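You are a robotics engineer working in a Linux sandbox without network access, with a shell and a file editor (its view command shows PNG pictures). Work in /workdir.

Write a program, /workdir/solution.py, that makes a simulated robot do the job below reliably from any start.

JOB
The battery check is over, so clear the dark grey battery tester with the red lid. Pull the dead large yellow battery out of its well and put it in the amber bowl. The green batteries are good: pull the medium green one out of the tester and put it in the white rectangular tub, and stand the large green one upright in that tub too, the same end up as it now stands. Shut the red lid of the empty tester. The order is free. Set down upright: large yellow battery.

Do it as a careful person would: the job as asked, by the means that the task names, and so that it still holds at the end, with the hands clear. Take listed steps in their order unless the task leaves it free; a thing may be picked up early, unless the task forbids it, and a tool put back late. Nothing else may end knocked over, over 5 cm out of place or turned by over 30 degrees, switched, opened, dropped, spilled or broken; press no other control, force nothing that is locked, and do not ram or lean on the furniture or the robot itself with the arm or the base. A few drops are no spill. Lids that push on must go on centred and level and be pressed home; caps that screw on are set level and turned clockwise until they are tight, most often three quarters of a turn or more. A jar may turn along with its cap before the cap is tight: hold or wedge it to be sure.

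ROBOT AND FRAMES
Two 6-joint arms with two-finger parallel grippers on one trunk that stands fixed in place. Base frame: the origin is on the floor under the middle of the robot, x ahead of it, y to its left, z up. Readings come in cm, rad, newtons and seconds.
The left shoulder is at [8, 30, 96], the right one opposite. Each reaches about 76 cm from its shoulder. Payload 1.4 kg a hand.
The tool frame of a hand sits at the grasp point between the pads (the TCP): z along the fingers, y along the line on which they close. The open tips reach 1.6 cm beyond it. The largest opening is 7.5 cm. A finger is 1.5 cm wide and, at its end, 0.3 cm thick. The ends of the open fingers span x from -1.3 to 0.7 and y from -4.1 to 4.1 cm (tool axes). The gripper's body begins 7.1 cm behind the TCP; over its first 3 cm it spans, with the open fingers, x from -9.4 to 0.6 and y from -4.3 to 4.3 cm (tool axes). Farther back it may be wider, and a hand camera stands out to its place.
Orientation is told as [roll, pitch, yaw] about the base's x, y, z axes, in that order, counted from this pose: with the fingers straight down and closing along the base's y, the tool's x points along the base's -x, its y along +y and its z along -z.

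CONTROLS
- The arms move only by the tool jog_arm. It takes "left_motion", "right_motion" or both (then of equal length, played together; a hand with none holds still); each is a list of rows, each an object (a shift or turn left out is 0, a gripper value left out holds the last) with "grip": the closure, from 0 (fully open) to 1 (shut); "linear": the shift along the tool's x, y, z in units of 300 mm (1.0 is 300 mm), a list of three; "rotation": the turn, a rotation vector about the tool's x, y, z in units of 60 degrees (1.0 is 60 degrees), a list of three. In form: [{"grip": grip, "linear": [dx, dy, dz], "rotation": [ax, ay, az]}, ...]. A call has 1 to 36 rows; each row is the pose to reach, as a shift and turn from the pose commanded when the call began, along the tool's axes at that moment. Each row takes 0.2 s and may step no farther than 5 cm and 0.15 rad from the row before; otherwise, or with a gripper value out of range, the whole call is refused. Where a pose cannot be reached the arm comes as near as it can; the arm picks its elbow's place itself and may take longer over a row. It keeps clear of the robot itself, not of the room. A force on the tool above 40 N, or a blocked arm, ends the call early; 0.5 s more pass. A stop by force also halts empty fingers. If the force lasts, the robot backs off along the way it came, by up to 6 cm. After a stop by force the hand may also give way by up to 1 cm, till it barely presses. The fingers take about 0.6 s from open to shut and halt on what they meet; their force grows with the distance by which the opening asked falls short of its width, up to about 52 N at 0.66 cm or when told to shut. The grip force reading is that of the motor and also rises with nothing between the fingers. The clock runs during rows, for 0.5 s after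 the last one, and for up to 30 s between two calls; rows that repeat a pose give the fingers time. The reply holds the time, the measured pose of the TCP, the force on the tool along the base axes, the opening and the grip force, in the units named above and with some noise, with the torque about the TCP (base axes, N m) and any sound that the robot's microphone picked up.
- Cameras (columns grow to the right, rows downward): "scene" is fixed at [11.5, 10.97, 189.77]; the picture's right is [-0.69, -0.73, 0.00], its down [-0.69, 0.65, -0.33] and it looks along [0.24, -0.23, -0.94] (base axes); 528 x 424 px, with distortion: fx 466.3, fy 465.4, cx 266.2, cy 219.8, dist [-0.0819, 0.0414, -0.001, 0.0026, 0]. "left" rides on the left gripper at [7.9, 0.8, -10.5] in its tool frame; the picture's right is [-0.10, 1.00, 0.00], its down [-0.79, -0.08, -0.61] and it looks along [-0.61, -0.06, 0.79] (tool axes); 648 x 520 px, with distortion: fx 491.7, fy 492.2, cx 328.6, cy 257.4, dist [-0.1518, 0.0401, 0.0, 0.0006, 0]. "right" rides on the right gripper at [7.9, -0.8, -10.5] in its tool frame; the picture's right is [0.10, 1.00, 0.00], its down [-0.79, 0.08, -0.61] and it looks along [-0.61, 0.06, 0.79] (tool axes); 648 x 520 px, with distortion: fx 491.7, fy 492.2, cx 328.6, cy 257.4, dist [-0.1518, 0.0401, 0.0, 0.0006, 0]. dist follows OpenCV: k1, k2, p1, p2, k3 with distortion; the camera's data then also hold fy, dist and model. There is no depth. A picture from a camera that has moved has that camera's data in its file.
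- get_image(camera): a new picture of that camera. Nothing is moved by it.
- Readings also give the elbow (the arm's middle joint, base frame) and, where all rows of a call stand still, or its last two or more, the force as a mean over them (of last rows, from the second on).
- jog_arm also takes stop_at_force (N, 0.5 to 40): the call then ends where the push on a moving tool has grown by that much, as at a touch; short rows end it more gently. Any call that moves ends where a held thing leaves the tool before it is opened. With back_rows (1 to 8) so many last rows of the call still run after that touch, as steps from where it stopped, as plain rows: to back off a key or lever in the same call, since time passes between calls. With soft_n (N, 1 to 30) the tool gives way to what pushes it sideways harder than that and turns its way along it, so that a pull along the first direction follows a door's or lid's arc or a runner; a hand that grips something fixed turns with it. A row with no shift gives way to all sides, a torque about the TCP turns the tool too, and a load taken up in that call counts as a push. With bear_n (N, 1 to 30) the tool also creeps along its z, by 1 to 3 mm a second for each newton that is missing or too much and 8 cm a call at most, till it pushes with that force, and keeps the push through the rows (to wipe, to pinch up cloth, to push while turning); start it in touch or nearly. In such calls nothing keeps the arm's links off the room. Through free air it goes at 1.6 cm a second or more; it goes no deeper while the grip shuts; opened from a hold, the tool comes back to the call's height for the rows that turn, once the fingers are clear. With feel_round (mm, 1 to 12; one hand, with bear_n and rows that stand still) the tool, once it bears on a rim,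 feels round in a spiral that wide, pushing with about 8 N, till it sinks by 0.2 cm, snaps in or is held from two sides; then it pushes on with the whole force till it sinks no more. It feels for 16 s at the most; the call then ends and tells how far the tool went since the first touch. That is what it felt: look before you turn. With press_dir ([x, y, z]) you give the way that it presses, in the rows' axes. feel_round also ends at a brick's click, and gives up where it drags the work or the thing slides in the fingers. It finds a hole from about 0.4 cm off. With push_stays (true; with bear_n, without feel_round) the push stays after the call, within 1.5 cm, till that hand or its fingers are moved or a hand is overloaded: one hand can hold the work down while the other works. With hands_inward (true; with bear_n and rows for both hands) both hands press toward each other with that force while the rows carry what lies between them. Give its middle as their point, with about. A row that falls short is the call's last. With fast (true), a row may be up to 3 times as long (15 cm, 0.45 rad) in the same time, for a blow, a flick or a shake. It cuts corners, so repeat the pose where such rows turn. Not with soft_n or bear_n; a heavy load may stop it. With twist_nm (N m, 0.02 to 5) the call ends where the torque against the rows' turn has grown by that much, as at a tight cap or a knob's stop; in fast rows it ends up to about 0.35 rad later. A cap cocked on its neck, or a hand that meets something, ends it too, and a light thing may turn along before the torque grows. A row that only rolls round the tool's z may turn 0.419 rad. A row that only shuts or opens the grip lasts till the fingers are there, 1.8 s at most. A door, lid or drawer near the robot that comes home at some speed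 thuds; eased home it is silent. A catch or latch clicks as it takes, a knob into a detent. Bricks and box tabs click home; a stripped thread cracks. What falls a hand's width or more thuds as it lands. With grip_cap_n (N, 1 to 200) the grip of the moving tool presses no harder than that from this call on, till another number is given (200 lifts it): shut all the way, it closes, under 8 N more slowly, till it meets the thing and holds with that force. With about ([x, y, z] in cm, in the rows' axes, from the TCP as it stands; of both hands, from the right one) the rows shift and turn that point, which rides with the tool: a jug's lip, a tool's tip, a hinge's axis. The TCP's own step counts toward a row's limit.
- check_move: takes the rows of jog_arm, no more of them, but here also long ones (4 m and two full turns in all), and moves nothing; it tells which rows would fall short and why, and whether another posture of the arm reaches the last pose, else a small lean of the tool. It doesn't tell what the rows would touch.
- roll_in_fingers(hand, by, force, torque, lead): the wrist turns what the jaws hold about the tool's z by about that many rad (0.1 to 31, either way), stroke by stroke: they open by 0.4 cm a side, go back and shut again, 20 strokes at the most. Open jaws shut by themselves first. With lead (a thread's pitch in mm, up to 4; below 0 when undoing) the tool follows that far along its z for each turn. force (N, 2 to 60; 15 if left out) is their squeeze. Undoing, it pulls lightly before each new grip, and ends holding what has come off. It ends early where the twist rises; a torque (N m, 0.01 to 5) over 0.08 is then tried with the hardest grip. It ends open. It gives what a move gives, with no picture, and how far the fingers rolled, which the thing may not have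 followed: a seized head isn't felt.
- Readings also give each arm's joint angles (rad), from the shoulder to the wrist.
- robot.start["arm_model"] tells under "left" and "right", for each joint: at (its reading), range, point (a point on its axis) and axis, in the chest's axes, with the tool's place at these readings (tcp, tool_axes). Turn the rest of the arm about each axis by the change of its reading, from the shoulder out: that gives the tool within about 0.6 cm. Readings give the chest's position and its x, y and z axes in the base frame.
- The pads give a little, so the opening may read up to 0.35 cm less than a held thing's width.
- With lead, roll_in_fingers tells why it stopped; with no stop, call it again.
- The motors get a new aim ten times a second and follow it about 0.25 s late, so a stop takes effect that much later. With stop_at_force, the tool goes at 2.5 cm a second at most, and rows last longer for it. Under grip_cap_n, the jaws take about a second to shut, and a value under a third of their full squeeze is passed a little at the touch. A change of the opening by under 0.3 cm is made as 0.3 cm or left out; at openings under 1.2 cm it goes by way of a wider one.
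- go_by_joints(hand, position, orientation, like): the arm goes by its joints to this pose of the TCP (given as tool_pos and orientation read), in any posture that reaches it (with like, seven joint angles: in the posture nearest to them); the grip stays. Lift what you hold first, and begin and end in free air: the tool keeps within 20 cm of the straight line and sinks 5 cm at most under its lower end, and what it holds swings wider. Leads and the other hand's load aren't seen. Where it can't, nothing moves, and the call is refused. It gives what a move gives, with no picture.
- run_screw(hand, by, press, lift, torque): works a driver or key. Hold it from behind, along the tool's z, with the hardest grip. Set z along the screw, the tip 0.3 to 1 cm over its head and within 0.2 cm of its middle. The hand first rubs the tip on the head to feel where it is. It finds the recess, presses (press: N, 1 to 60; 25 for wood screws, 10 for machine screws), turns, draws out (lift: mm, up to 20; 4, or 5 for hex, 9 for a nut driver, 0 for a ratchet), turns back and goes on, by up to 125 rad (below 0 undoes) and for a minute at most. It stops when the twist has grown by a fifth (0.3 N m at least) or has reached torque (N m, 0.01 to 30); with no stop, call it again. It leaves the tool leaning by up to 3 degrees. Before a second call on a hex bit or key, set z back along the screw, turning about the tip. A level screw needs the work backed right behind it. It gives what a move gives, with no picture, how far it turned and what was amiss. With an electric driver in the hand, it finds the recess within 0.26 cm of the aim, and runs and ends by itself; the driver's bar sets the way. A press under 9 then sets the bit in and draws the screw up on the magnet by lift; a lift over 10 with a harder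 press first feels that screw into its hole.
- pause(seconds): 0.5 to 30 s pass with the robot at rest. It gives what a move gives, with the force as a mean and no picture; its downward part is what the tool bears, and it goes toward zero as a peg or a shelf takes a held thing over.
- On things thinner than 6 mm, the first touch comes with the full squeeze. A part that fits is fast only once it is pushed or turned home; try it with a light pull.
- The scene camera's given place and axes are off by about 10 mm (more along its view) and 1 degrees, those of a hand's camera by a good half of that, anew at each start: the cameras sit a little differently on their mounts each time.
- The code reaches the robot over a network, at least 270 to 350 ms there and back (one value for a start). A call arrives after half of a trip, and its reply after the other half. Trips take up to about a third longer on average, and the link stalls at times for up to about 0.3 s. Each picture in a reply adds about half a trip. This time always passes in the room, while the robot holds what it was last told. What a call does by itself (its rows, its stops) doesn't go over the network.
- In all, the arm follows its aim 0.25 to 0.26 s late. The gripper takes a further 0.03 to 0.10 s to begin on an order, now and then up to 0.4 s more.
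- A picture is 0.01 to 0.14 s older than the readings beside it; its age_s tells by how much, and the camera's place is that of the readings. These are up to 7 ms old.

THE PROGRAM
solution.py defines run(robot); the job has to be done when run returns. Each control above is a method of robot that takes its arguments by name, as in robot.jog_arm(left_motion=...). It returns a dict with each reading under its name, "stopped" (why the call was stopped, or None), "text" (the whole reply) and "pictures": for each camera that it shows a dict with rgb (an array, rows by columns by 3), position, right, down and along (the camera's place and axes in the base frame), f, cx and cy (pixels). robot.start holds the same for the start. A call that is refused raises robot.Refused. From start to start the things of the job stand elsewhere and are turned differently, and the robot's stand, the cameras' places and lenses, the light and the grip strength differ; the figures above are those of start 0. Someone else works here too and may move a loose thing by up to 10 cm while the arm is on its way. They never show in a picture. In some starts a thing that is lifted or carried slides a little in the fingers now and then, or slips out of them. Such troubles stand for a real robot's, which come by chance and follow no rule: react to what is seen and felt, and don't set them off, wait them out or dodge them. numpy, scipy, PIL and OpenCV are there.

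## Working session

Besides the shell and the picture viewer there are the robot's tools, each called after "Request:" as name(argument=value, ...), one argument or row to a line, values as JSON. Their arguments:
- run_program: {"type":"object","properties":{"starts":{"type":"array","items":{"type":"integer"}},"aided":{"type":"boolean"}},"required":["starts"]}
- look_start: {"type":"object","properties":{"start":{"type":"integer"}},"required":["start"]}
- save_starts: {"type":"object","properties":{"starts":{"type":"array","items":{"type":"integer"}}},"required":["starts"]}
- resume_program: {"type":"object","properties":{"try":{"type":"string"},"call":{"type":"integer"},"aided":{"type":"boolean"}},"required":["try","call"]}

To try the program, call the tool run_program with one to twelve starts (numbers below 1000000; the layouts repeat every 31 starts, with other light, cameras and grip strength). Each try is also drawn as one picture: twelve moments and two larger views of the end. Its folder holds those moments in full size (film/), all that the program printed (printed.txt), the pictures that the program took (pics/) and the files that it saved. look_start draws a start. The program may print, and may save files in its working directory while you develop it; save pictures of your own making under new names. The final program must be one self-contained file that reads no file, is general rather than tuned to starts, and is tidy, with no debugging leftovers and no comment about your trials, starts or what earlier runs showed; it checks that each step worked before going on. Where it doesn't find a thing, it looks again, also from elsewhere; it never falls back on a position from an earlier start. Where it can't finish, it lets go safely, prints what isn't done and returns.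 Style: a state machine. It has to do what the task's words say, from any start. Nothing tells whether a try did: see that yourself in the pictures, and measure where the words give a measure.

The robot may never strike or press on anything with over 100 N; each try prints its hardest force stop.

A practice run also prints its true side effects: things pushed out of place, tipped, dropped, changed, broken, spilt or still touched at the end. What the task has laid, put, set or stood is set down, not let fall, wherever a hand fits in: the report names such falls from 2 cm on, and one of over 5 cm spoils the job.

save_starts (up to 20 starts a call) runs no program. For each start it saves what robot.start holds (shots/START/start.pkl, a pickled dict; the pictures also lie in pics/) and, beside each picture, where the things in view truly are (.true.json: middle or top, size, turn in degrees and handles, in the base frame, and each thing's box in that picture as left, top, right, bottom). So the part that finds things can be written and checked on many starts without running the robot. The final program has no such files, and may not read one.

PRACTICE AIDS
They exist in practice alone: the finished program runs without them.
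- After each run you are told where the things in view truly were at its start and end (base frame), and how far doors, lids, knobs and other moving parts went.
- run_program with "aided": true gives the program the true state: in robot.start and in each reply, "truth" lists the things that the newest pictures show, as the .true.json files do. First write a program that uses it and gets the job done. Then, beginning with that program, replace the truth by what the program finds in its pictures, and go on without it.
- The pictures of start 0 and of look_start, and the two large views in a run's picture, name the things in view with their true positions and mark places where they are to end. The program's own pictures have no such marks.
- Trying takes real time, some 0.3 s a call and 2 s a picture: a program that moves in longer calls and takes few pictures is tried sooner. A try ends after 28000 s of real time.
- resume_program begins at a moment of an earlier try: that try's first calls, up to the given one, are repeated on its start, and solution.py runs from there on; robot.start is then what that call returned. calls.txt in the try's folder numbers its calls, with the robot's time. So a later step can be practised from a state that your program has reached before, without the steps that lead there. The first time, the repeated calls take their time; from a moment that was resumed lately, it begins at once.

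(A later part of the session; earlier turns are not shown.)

View /workdir/v/s1131.png

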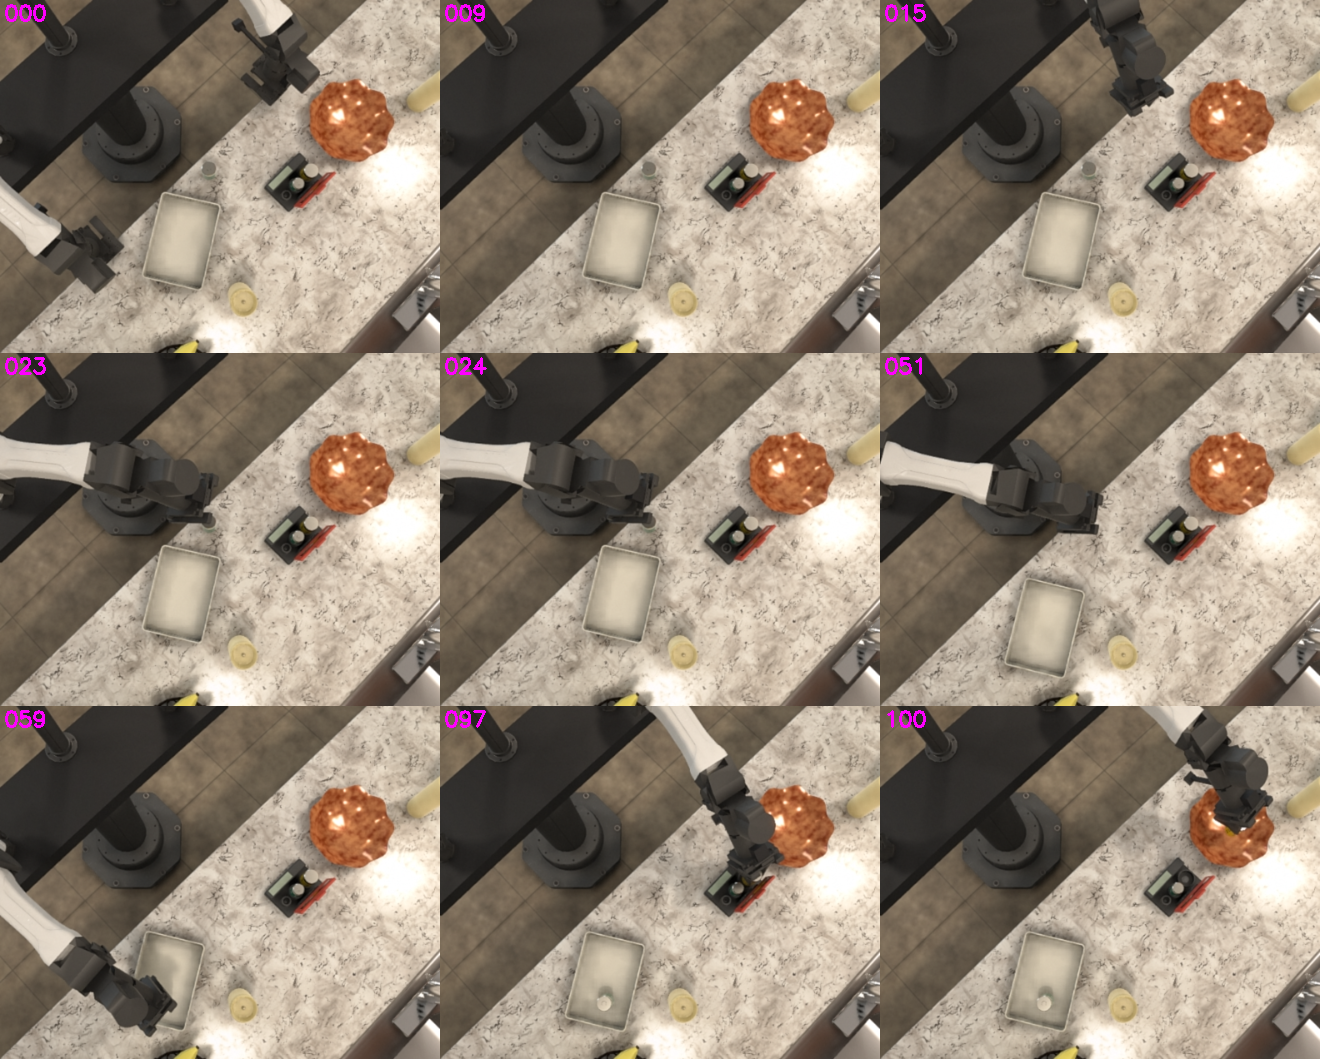

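View /workdir/v/ends093.png

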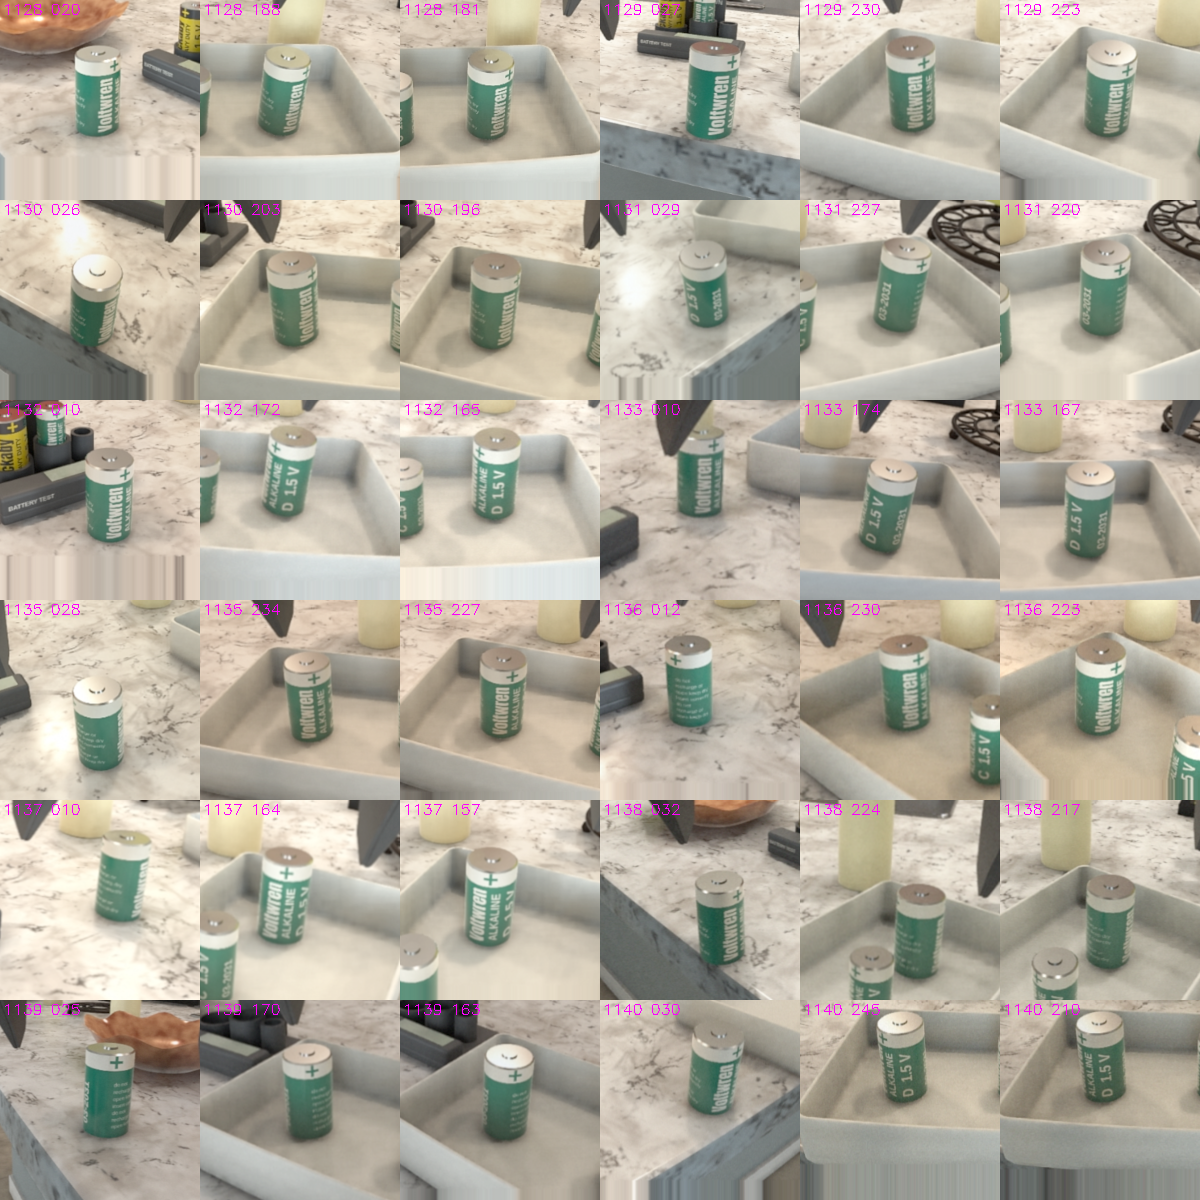

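```bash
cd /workdir && cat src/60_plan.py
```

```text
# ---------------------------------------------------------------- planning

Grasp = namedtuple("Grasp", "cost hand axes kind opening push run_up higher", defaults=[None] * 6 + [0])
Spot = namedtuple("Spot", "cost point is_home")
Way = namedtuple("Way", "cost axes axis")
Place = namedtuple("Place", "cost spot way")


def hand_spheres(opening):
    """Spheres (x, y, z, radius in the tool frame) that cover the fingers, the gripper and its camera."""
    half = opening / 2
    finger = np.array([[0.2, half + 0.1, 1.3, 0.4], [0.1, half + 0.3, -1, 0.6], [-1.5, half + 0.3, -1, 0.6],
                       [-0.3, half + 0.8, -3, 1.0], [-0.6, half + 1.2, -5, 1.3], [-4, half + 1.2, -5, 1.3],
                       [-1.4, 3, -9, 2.1], [-7.4, 3, -9, 2.1]])
    return np.vstack([finger, finger * [1, -1, 1, 1], [[8.6, 0, -11.4, 2.2], [4, 0, -11.5, 1.2]]])


def attitudes(sides, rolls):
    """Axes of a tool that works straight ahead of its arm, from these angles of the wrist, each with its cost."""
    return [(0.8 * abs(side) + 0.3 * abs(roll) + 1.5 * abs(tilt - 35 * DEG),
             tool_axes(0, tilt) @ rot([side, 0, 0]) @ rot(roll * UP))
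            for tilt, side, roll in product(np.arange(0, 66, 5) * DEG, np.array(sides) * DEG, np.array(rolls) * DEG)]


def by_cost(options):
    return sorted(options, key=lambda option: option.cost)


def cheapest(options, complete, best):
    """The best of the options once each has the rest of its cost added, unless none beats the best so far."""
    for option in by_cost(options):
        if option.cost < best.cost:
            best = by_cost([best, complete(option)])[0]
    return best


def gripped(held, kind):
    """A battery's pose in the tool frame once the closing fingers have centred it and turned it square."""
    axis = held.R[:, 2]
    square = axis * ([0, 1, 0] if kind == "ends" else [1, 0, 1])
    return Pose(held.p * [1, 0, 1], rot(between(axis, square)) @ held.R)


def standing_tilt(axis):
    """The tilt of the tool at which this axis, given in the tool frame, points straight up."""
    return np.arctan2(-axis[0], -axis[2])


class Planner:
    """Chooses a grasp, the spot where the battery is set down, and the way there.

    A battery on its end is taken by its "top". A fallen one that lies across the arm is taken by its "neck" with
    the wrist rolled over, so that it can be turned upright. Otherwise it is taken by its "side" or its "ends" and
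    laid down anew, or the fingertips "rake" it out into the open first.
    """

    TILTS = np.r_[15, 20, 25, np.arange(30, 69, 2.5)] * DEG
    TURNS = np.array([0, -10, 10, -20, 20, -30, 30, -40, 40]) * DEG
    DEPTH, SHORT, PAD, ROLL, SLIDE = 1.5, 0.3, 0.85, 4.5, 8
    OVER_RIM, HOVER = 1.8, 1.5
    DETOURS = ((0, 0), (4, 0), (0, 6), (4, 6), (4, 12))
    RISES = [0 * UP] + [rise * np.array(where) for rise in (2.5, 5, 9)
                        for where in ((1, 0, 0), (0, 1, 0), (1, 1, 0), (1, 1, 1))]
    RELAY_COST, RAKE_COST, HOPELESS = 3, 3, 50

    def __init__(self, hands, scene):
        self.hands, self.scene, self.tried = hands, scene, []
        self.attitudes = attitudes(range(-40, 41, 10), range(-108, 109, 12))
        self.rakes = attitudes((-20, 0, 20), range(-90, 91, 30))

    def rooms(self, hand, stops, cell, held=None):
        """The room that the arm, with the battery if it is held, has at each (pose, opening)."""
        points = []
        for pose, opening in stops:
            spheres = hand_spheres(opening)
            if held:
                spheres = np.vstack([spheres, np.c_[held.outer(cell.rims), np.zeros(len(cell.rims))]])
            points.append(np.vstack([pose.outer(spheres[:, :3]), hand.arm.forearm(pose)]))
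        points, forearm = np.array(points), (0, len(points[0]) - len(spheres))
        over_floor = points[..., 2] - self.scene.floor_at(points) + np.pad(2 * (spheres[:, 2] > -4), forearm)
        radii = np.pad(spheres[:, 3], forearm, constant_values=3.5)
        return (np.minimum(self.scene.room(points, cell), over_floor) - radii).min(1)

    def cost(self, hand, stops, cell, may_graze=False):
        margin = hand.margin(*[pose for pose, _ in stops])
        if margin < 0.4:
            return np.inf
        room = self.rooms(hand, stops, cell).min()
        touch = 0 if may_graze else max(0, -0.8 - room)
        return 0.5 * max(0, 2.5 - margin) + 2 * max(0, 1 - room) + 10 * max(0, -room) + 40 * touch

    # ---- taking hold

    def tip_room(self, cell, grasp):
        """How far behind the axis of a fallen battery the TCP has to stay for the fingertips to clear the floor."""
        dip = np.abs(grasp.axes[2]) @ [0.65, grasp.opening / 2 + 0.27, 1.6]
        height = cell.height(cell.pose) + (grasp.kind == "neck") * self.DEPTH * cell.pose.R[2, 2]
        return max(self.PAD, (dip + 0.25 - height) / -grasp.axes[2, 2])

    def approach(self, cell, grasp):
        """Poses to pause just before the battery, and to grip it."""
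        axes, middle = grasp.axes, cell.pose.p
        if grasp.kind == "top":
            grip = Pose(middle + (cell.length / 2 - self.DEPTH + grasp.higher) * UP - self.SHORT * ahead(axes), axes)
            return grip.shifted(2 * self.scene.is_by_wall(cell) * UP - 3.6 * ahead(axes)), grip
        if grasp.kind == "rake":
            way = unit(grasp.push)
            behind = grasp.run_up + (cell.length / 2 if abs(way @ cell.pose.R[:, 2]) > 0.5 else cell.radius)
            tip = cell.pose.outer(grasp.higher * UP) - behind * way + (cell.radius - 1.6 + 0.65 * abs(axes[2, 0])) * UP
            grip = Pose(tip - 1.6 * axes[:, 2], axes)
            return grip.shifted(3 * UP), grip
        point = cell.pose.outer((grasp.kind == "neck") * (cell.length / 2 - self.DEPTH) * UP)
        grip = Pose(point - self.tip_room(cell, grasp) * axes[:, 2], axes)
        return grip.shifted(without(1.5 * UP, axes[:, 1]) - 2 * axes[:, 2]), grip

    def outlook(self, cell, grasp):
        """The pose from which the hand has a look at the battery before it goes near."""
        out = heading(grasp.hand.radial(cell.pose.p))
        tilt = np.arctan2(grasp.axes[:, 2] @ out, -grasp.axes[2, 2])
        axes = rot(np.clip(tilt - 42 * DEG, -15 * DEG, 14 * DEG) * np.cross(UP, out)) @ grasp.axes
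        look = Pose(cell.pose.p - axes @ [-2.5, 0, 11.5], axes)
        return look.shifted(max(0, COUNTER + 9 - look.p[2]) * UP)

    def rate(self, cell, grasp):
        """The grasp with the cost of its reach and room added. Nothing else may come between the closing fingers."""
        before, grip = self.approach(cell, grasp)
        if grasp.cost == np.inf or grasp.hand.margin(grip) < 0.4:
            return grasp._replace(cost=np.inf)
        stops = [(self.outlook(cell, grasp), grasp.opening), (before, grasp.opening)]
        if grasp.kind == "rake":
            stops += [(grip.shifted(share * grasp.push), 0) for share in ((grasp.run_up < 0) / 4, 0.5, 1)]
        else:
            shut = cell.span(grasp.kind)
            stops += [(pose, grasp.opening) for pose in before.steps_to(grip, 1.1, 1)]
            stops += [(grip, (grasp.opening + shut) / 2), (grip.shifted(3 * UP), shut)]
        return grasp._replace(cost=grasp.cost + self.cost(grasp.hand, stops, cell, grasp.kind == "rake"))

    def well_cost(self, cell, yaw):
        """The fingers pass best between two batteries when the neighbour lies a little farther off."""
        turn = wrap(yaw - bearing(self.scene.tester.pose.R[:, 0]))
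        for other in self.scene.others(cell):
            if other.in_well:
                away = turn * np.sign(other.well[1] - cell.well[1]) / DEG
                return (away - 8) ** 2 / 400 if -16 < away < 30 else np.inf
        return (turn / DEG) ** 2 / 1500 if abs(turn) < 36 * DEG else np.inf

    def standing_grasps(self, cell, hand):
        """The best grasp at each tilt of the tool. By a wall, the fingers may take hold higher up to clear it."""
        radial, heights = hand.radial(cell.pose.p), (0, 0.9) if self.scene.is_by_wall(cell) else (0,)
        if cell.in_well:
            gap = 0.8 if any(other.in_well for other in self.scene.others(cell)) else 1.4
        else:
            gap = 0.8 if self.scene.room(cell.pose.outer(cell.rims[2::3]), cell).min() < 1.5 else 2.6
        costs = [0.8 * abs(turn) + (self.well_cost(cell, radial + turn) if cell.in_well else 0) for turn in self.TURNS]
        return [cheapest([Grasp(cost + abs(tilt - 45 * DEG) + 2 * higher, hand, tool_axes(radial + turn, tilt),
                                "top", 2 * cell.radius + gap, higher=higher)
                          for (turn, cost), higher in product(zip(self.TURNS, costs), heights)],
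                         partial(self.rate, cell), Grasp(np.inf)) for tilt in self.TILTS]

    def fallen_grasps(self, cell, hand):
        """All ways to take or rake a fallen battery, not yet rated."""
        axis, facing, grasps = cell.pose.R[:, 2], rot(hand.radial(cell.pose.p) * UP), []
        detour = 3 * ramp(hand.distance(self.scene.home(cell).pose.p), 58, 68)
        for cost, axes in self.attitudes:
            axes = facing @ axes
            skew, tilt = np.arcsin(min(1, abs(axis @ axes[:, 1]))), standing_tilt(axis @ axes)
            cost += (6 if lies(cell.pose) else 1) * axes[2, 1] ** 2 + 6 * cell.upright + detour
            if skew > 78 * DEG:
                grasps.append(Grasp(cost + 1 + 30 * np.cos(skew) ** 2, hand, axes, "ends", FULL_OPENING))
            for dislike, gap in ((0, 1.6), (1.5, 0.8)) if skew < 28 * DEG else ():
                side = Grasp(cost + dislike + 8 * skew ** 2, hand, axes, "side",
                             (2 * cell.radius + 2 * np.sin(skew)) / np.cos(skew) + gap)
                grasps.append(side)
                if cell.upright and 25 * DEG < tilt < 78 * DEG and skew < 20 * DEG:
                    grasps.append(side._replace(kind="neck", cost=side.cost - 6 + 6 * max(0, tilt - 55 * DEG)))
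        return [grasp for grasp in grasps if self.tip_room(cell, grasp) < 1.25]

    def cost_after(self, cell, push):
        """What it will cost to take a fallen battery once it has been pushed so."""
        start, axis = cell.pose, cell.pose.R[:, 2]
        middle = np.r_[(start.p + push)[:2], self.scene.floor_at(start.p + push) + cell.radius]
        cell.pose = Pose(middle, rot(between(axis, axis * [1, 1, 0])) @ start.R)
        cramping = max(0, 2 - self.scene.room(cell.pose.outer(cell.rims), cell).min())
        rake_on = 13 + cramping + 0.5 * max(0, min(hand.distance(middle) for hand in self.hands) - 58)
        grasps = [grasp for hand in self.hands for grasp in self.fallen_grasps(cell, hand)]
        cost = cheapest(grasps, partial(self.rate, cell), Grasp(rake_on)).cost
        cell.pose = start
        return cost

    def rake_strokes(self, cell):
        """All ways, not yet rated, to roll or slide a fallen battery until it more than grazes something.

        The fingertips come down behind it or, with a run-up below zero, on its flank. It can be rolled by an end too.
        """
        scene, core, strokes = self.scene, cell.pose.outer(cell.core), []
        across, tightest = unit(np.cross(UP, cell.pose.R[:, 2])), min(scene.room(core, cell).min(), cell.radius) - 0.6
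        ways = [(across, self.ROLL, 0, np.array([0, -0.3, 0.3]) * cell.length)]
        ways += [(np.cross(UP, across), self.SLIDE, 1, [0])] * int(lies(cell.pose))
        for (way, most, dislike, places), side in product(ways, (-1, 1)):
            pushes = np.arange(0, most + 0.1, 0.5)[:, None] * side * way
            *_, push = takewhile(lambda push: scene.room(core + push, cell).min() + norm(push) / 4 > tightest, pushes)
            end = cell.pose.p + push
            if norm(push) > 1.7 and scene.is_counter(end) and not scene.wall_between(cell.pose.p, end):
                dislike += self.RAKE_COST + self.cost_after(cell, push)
                strokes += [Grasp(cost + dislike + 2 * (run_up < 0) + 2 * abs(place), hand,
                                  rot(hand.radial(cell.pose.p) * UP) @ axes, "rake", 0, push, run_up, place)
                            for hand, (cost, axes), run_up, place in product(self.hands, self.rakes, (1, -0.7), places)]
        return strokes

    def with_sequel(self, cell, grasp):
        """A grasp by the top with the cost of setting the battery down added. To lay it, a flat grasp is best."""
        if cell.upright and not stands(cell.pose):
            return grasp._replace(cost=grasp.cost + 25 * max(0, -grasp.axes[2, 2] - 0.5))
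        held = gripped(self.approach(cell, grasp)[1].inverse() @ cell.pose, grasp.kind)
        return grasp._replace(cost=grasp.cost + self.best_place(cell, grasp.hand, held, grasp.axes).cost)

    def plan(self, cell, present):
        """The cheapest grasp, or None. The present hand is liked better, and what has failed here before less."""
        failed = [grasp for place, grasp in self.tried if norm(place - cell.pose.p) < 1.5]

        def weighed(grasp):
            alike = [0.7 + 2 * (np.trace(old.axes.T @ grasp.axes) > 2.93) for old in failed if old.kind == grasp.kind]
            return grasp._replace(cost=grasp.cost + sum(alike) + 0.4 * (grasp.hand is not present))

        options, complete = ((self.standing_grasps, self.with_sequel) if on_end(cell.pose)
                             else (self.fallen_grasps, self.rate))
        grasps = [weighed(grasp) for hand in self.hands for grasp in options(cell, hand) if grasp.hand]
        best = cheapest(grasps, partial(complete, cell), Grasp(self.HOPELESS))
        if not on_end(cell.pose) and best.cost > self.RAKE_COST + 2:
            best = cheapest(map(weighed, self.rake_strokes(cell)), partial(self.rate, cell), best)
        return best if best.hand else None

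    # ---- setting down

    def stance(self, cell, held, spot, way):
        """The tool's pose in which the held battery rests on the spot with its axis as the way has it."""
        axes = rot(between(way.axes @ held.R[:, 2], way.axis)) @ way.axes
        return Pose(spot.point + cell.height(Pose(spot.point, axes @ held.R)) * UP - axes @ held.p, axes)

    def place_cost(self, cell, hand, held, spot, way):
        down, opening = self.stance(cell, held, spot, way), cell.release_opening(held)
        margin = hand.margin(down, down.shifted(self.HOVER * UP))
        if margin < 0.1:
            return np.inf
        cost = self.cost(hand, [(down, opening), (hand.within_reach(down.shifted(5 * UP)), opening)], cell)
        cost += 2 * max(0, 1 - margin)
        if cell.upright and way.axis[2] < 0.8:
            neck_room = self.scene.room(spot.point + 4 * way.axis + 2 * UP, cell)
            cost += 6 * spot.is_home + 0.4 * max(0, hand.distance(spot.point) - 51) + max(0, 4 - neck_room)
        return cost

    def elbow_room(self, cell, point):
        gaps = [norm((other.pose.p - point)[:2]) for other in self.scene.others(cell)]
        return max(0, 7.5 - min(gaps, default=9)) ** 2 / 2

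    def home_spots(self, cell, hand):
        """Spots in the battery's home. One that leaves room for another battery is liked better."""
        scene, home, spots = self.scene, self.scene.home(cell), []
        shared = any(other.home == cell.home and not scene.is_done(other) for other in scene.cells if other is not cell)
        for point in home.spots():
            off = home.pose.inner(point)
            cost = 0.6 * max(0, 6 - home.depth(point)) + 0.05 * norm(off[:2]) + self.elbow_room(cell, point)
            if shared:
                cost += max(0, 4 - abs(off[0])) - 0.08 * (point - home.pose.p) @ heading(hand.radial(point)) + 0.5
            spots.append(Spot(cost, point, True))
        return spots

    def relay_spots(self, cell):
        """Free spots on the counter from which the hand on the home's side can take the battery on."""
        scene, spots, detour = self.scene, [], self.RELAY_COST + max(0, cell.times_taken - 4)
        taker = min(self.hands, key=lambda hand: hand.distance(scene.home(cell).pose.p))
        for x, y in product(range(-21, 0, 3), range(-51, 52, 3)):
            point = np.r_[scene.tester.pose.p[:2] + [x, y], COUNTER]
            room = -max(thing.depth(point) for thing in (scene.tub, scene.bowl, scene.tester))
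            if room > 3.5 and (x < -9 or abs(y) < 19) and scene.is_counter(point):
                cost = 0.4 * max(0, 7 - room) + 0.3 * max(0, taker.distance(point) - 54) + 0.02 * abs(y)
                spots.append(Spot(detour + cost + self.elbow_room(cell, point), point, False))
        return spots

    def ways_down(self, cell, held, axes):
        """Ways for a tool straight ahead of its arm to stand the held battery, or else to lay it.

        It may be let go leaning a little. One that has yet to be stood up is laid across the arm.
        """
        axis, ways = unit(held.R[:, 2] * [1, 0, 1]), []
        for end in (1,) if cell.upright else (1, -1):
            tilt = standing_tilt(end * axis)
            for lean, turn in product(np.array([0, 6, 12, 18, -8, -16]) * DEG, np.array([0, -20, 20, -40, 40]) * DEG):
                if 0 < tilt - lean < 70 * DEG and abs(held.R[1, 2]) < 0.5:
                    down = tool_axes(turn, tilt - lean)
                    ways.append(Way(0.8 * abs(turn) + 3 * bool(lean) + 12 * lean ** 2, down, down @ axis))
        for cost, down in () if ways and abs(axes[2] @ axis) > 0.9 else self.attitudes:
            laid = down @ held.R[:, 2]
            if abs(laid[2]) < 0.3:
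                askew = abs(bearing(laid)) - 108 * DEG
                cost += 12 * laid[2] ** 2 + 4 * down[2, 1] ** 2 + cell.upright * (8 + 8 * askew ** 2)
                ways.append(Way(cost, down, laid))
        return by_cost(ways)

    def best_place(self, cell, hand, held, axes):
        """The cheapest spot and way to set down a battery that is held by a tool with these axes."""
        def best_of(spots, best):
            for spot in by_cost(spots):
                facing = rot(hand.radial(spot.point) * UP)
                for way in ways:
                    if spot.cost + way.cost >= best.cost:
                        break
                    way = Way(way.cost, facing @ way.axes, facing @ way.axis)
                    if np.trace(axes.T @ way.axes) > -0.3:
                        cost = spot.cost + way.cost + self.place_cost(cell, hand, held, spot, way)
                        best = by_cost([best, Place(cost, spot, way)])[0]
            return best

        ways = self.ways_down(cell, held, axes)
        at_home = best_of(self.home_spots(cell, hand), Place(self.HOPELESS, None, None))
        return at_home if at_home.cost < self.RELAY_COST else best_of(self.relay_spots(cell), at_home)

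    # ---- carrying

    def route(self, cell, hand, held, down):
        """Poses that take the held battery over its spot with most room, and no higher than is needed."""
        def at_height(pose, rise):
            for _ in range(2):
                lowest = (pose @ held).outer(cell.rims)[:, 2].min()
                pose = hand.within_reach(pose.shifted((rim + self.OVER_RIM + rise - lowest) * UP))
            return pose

        start, rim, routes = hand.goal, COUNTER + self.scene.home(cell).HEIGHT, []
        risen, end = start.p[2] - at_height(start, 0).p[2], at_height(down, 0.6 - self.OVER_RIM)
        for rises, (back, bow), early in product(self.RISES, self.DETOURS, (0, 4)):
            first = at_height(start.shifted(-back * ahead(start.R)), max(rises[0], risen))
            middle = first.toward(end, 0.5)
            middle = at_height(middle.shifted(-bow * heading(hand.radial(middle.p))), rises[1])
            last = at_height(end.toward(middle, early / max(4, norm((middle.p - end.p)[:2]))), rises[2])
            way = [first, middle, last, end]
            poses = [first] + [pose for a, b in zip(way, way[1:]) for pose in a.steps_to(b, 1.5, 0.2)][:-1]
            rooms = self.rooms(hand, [(pose, hand.width) for pose in poses], cell, held)
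            cost = rises @ [0.1, 0.2, 0.3] + 0.1 * (back + bow - early) + 10 * max(0, -hand.margin(*poses))
            routes.append((cost + 2 * (np.maximum(0, 1.1 - rooms) ** 2).sum(), way))
        return min(routes, key=lambda route: route[0])[1]
```

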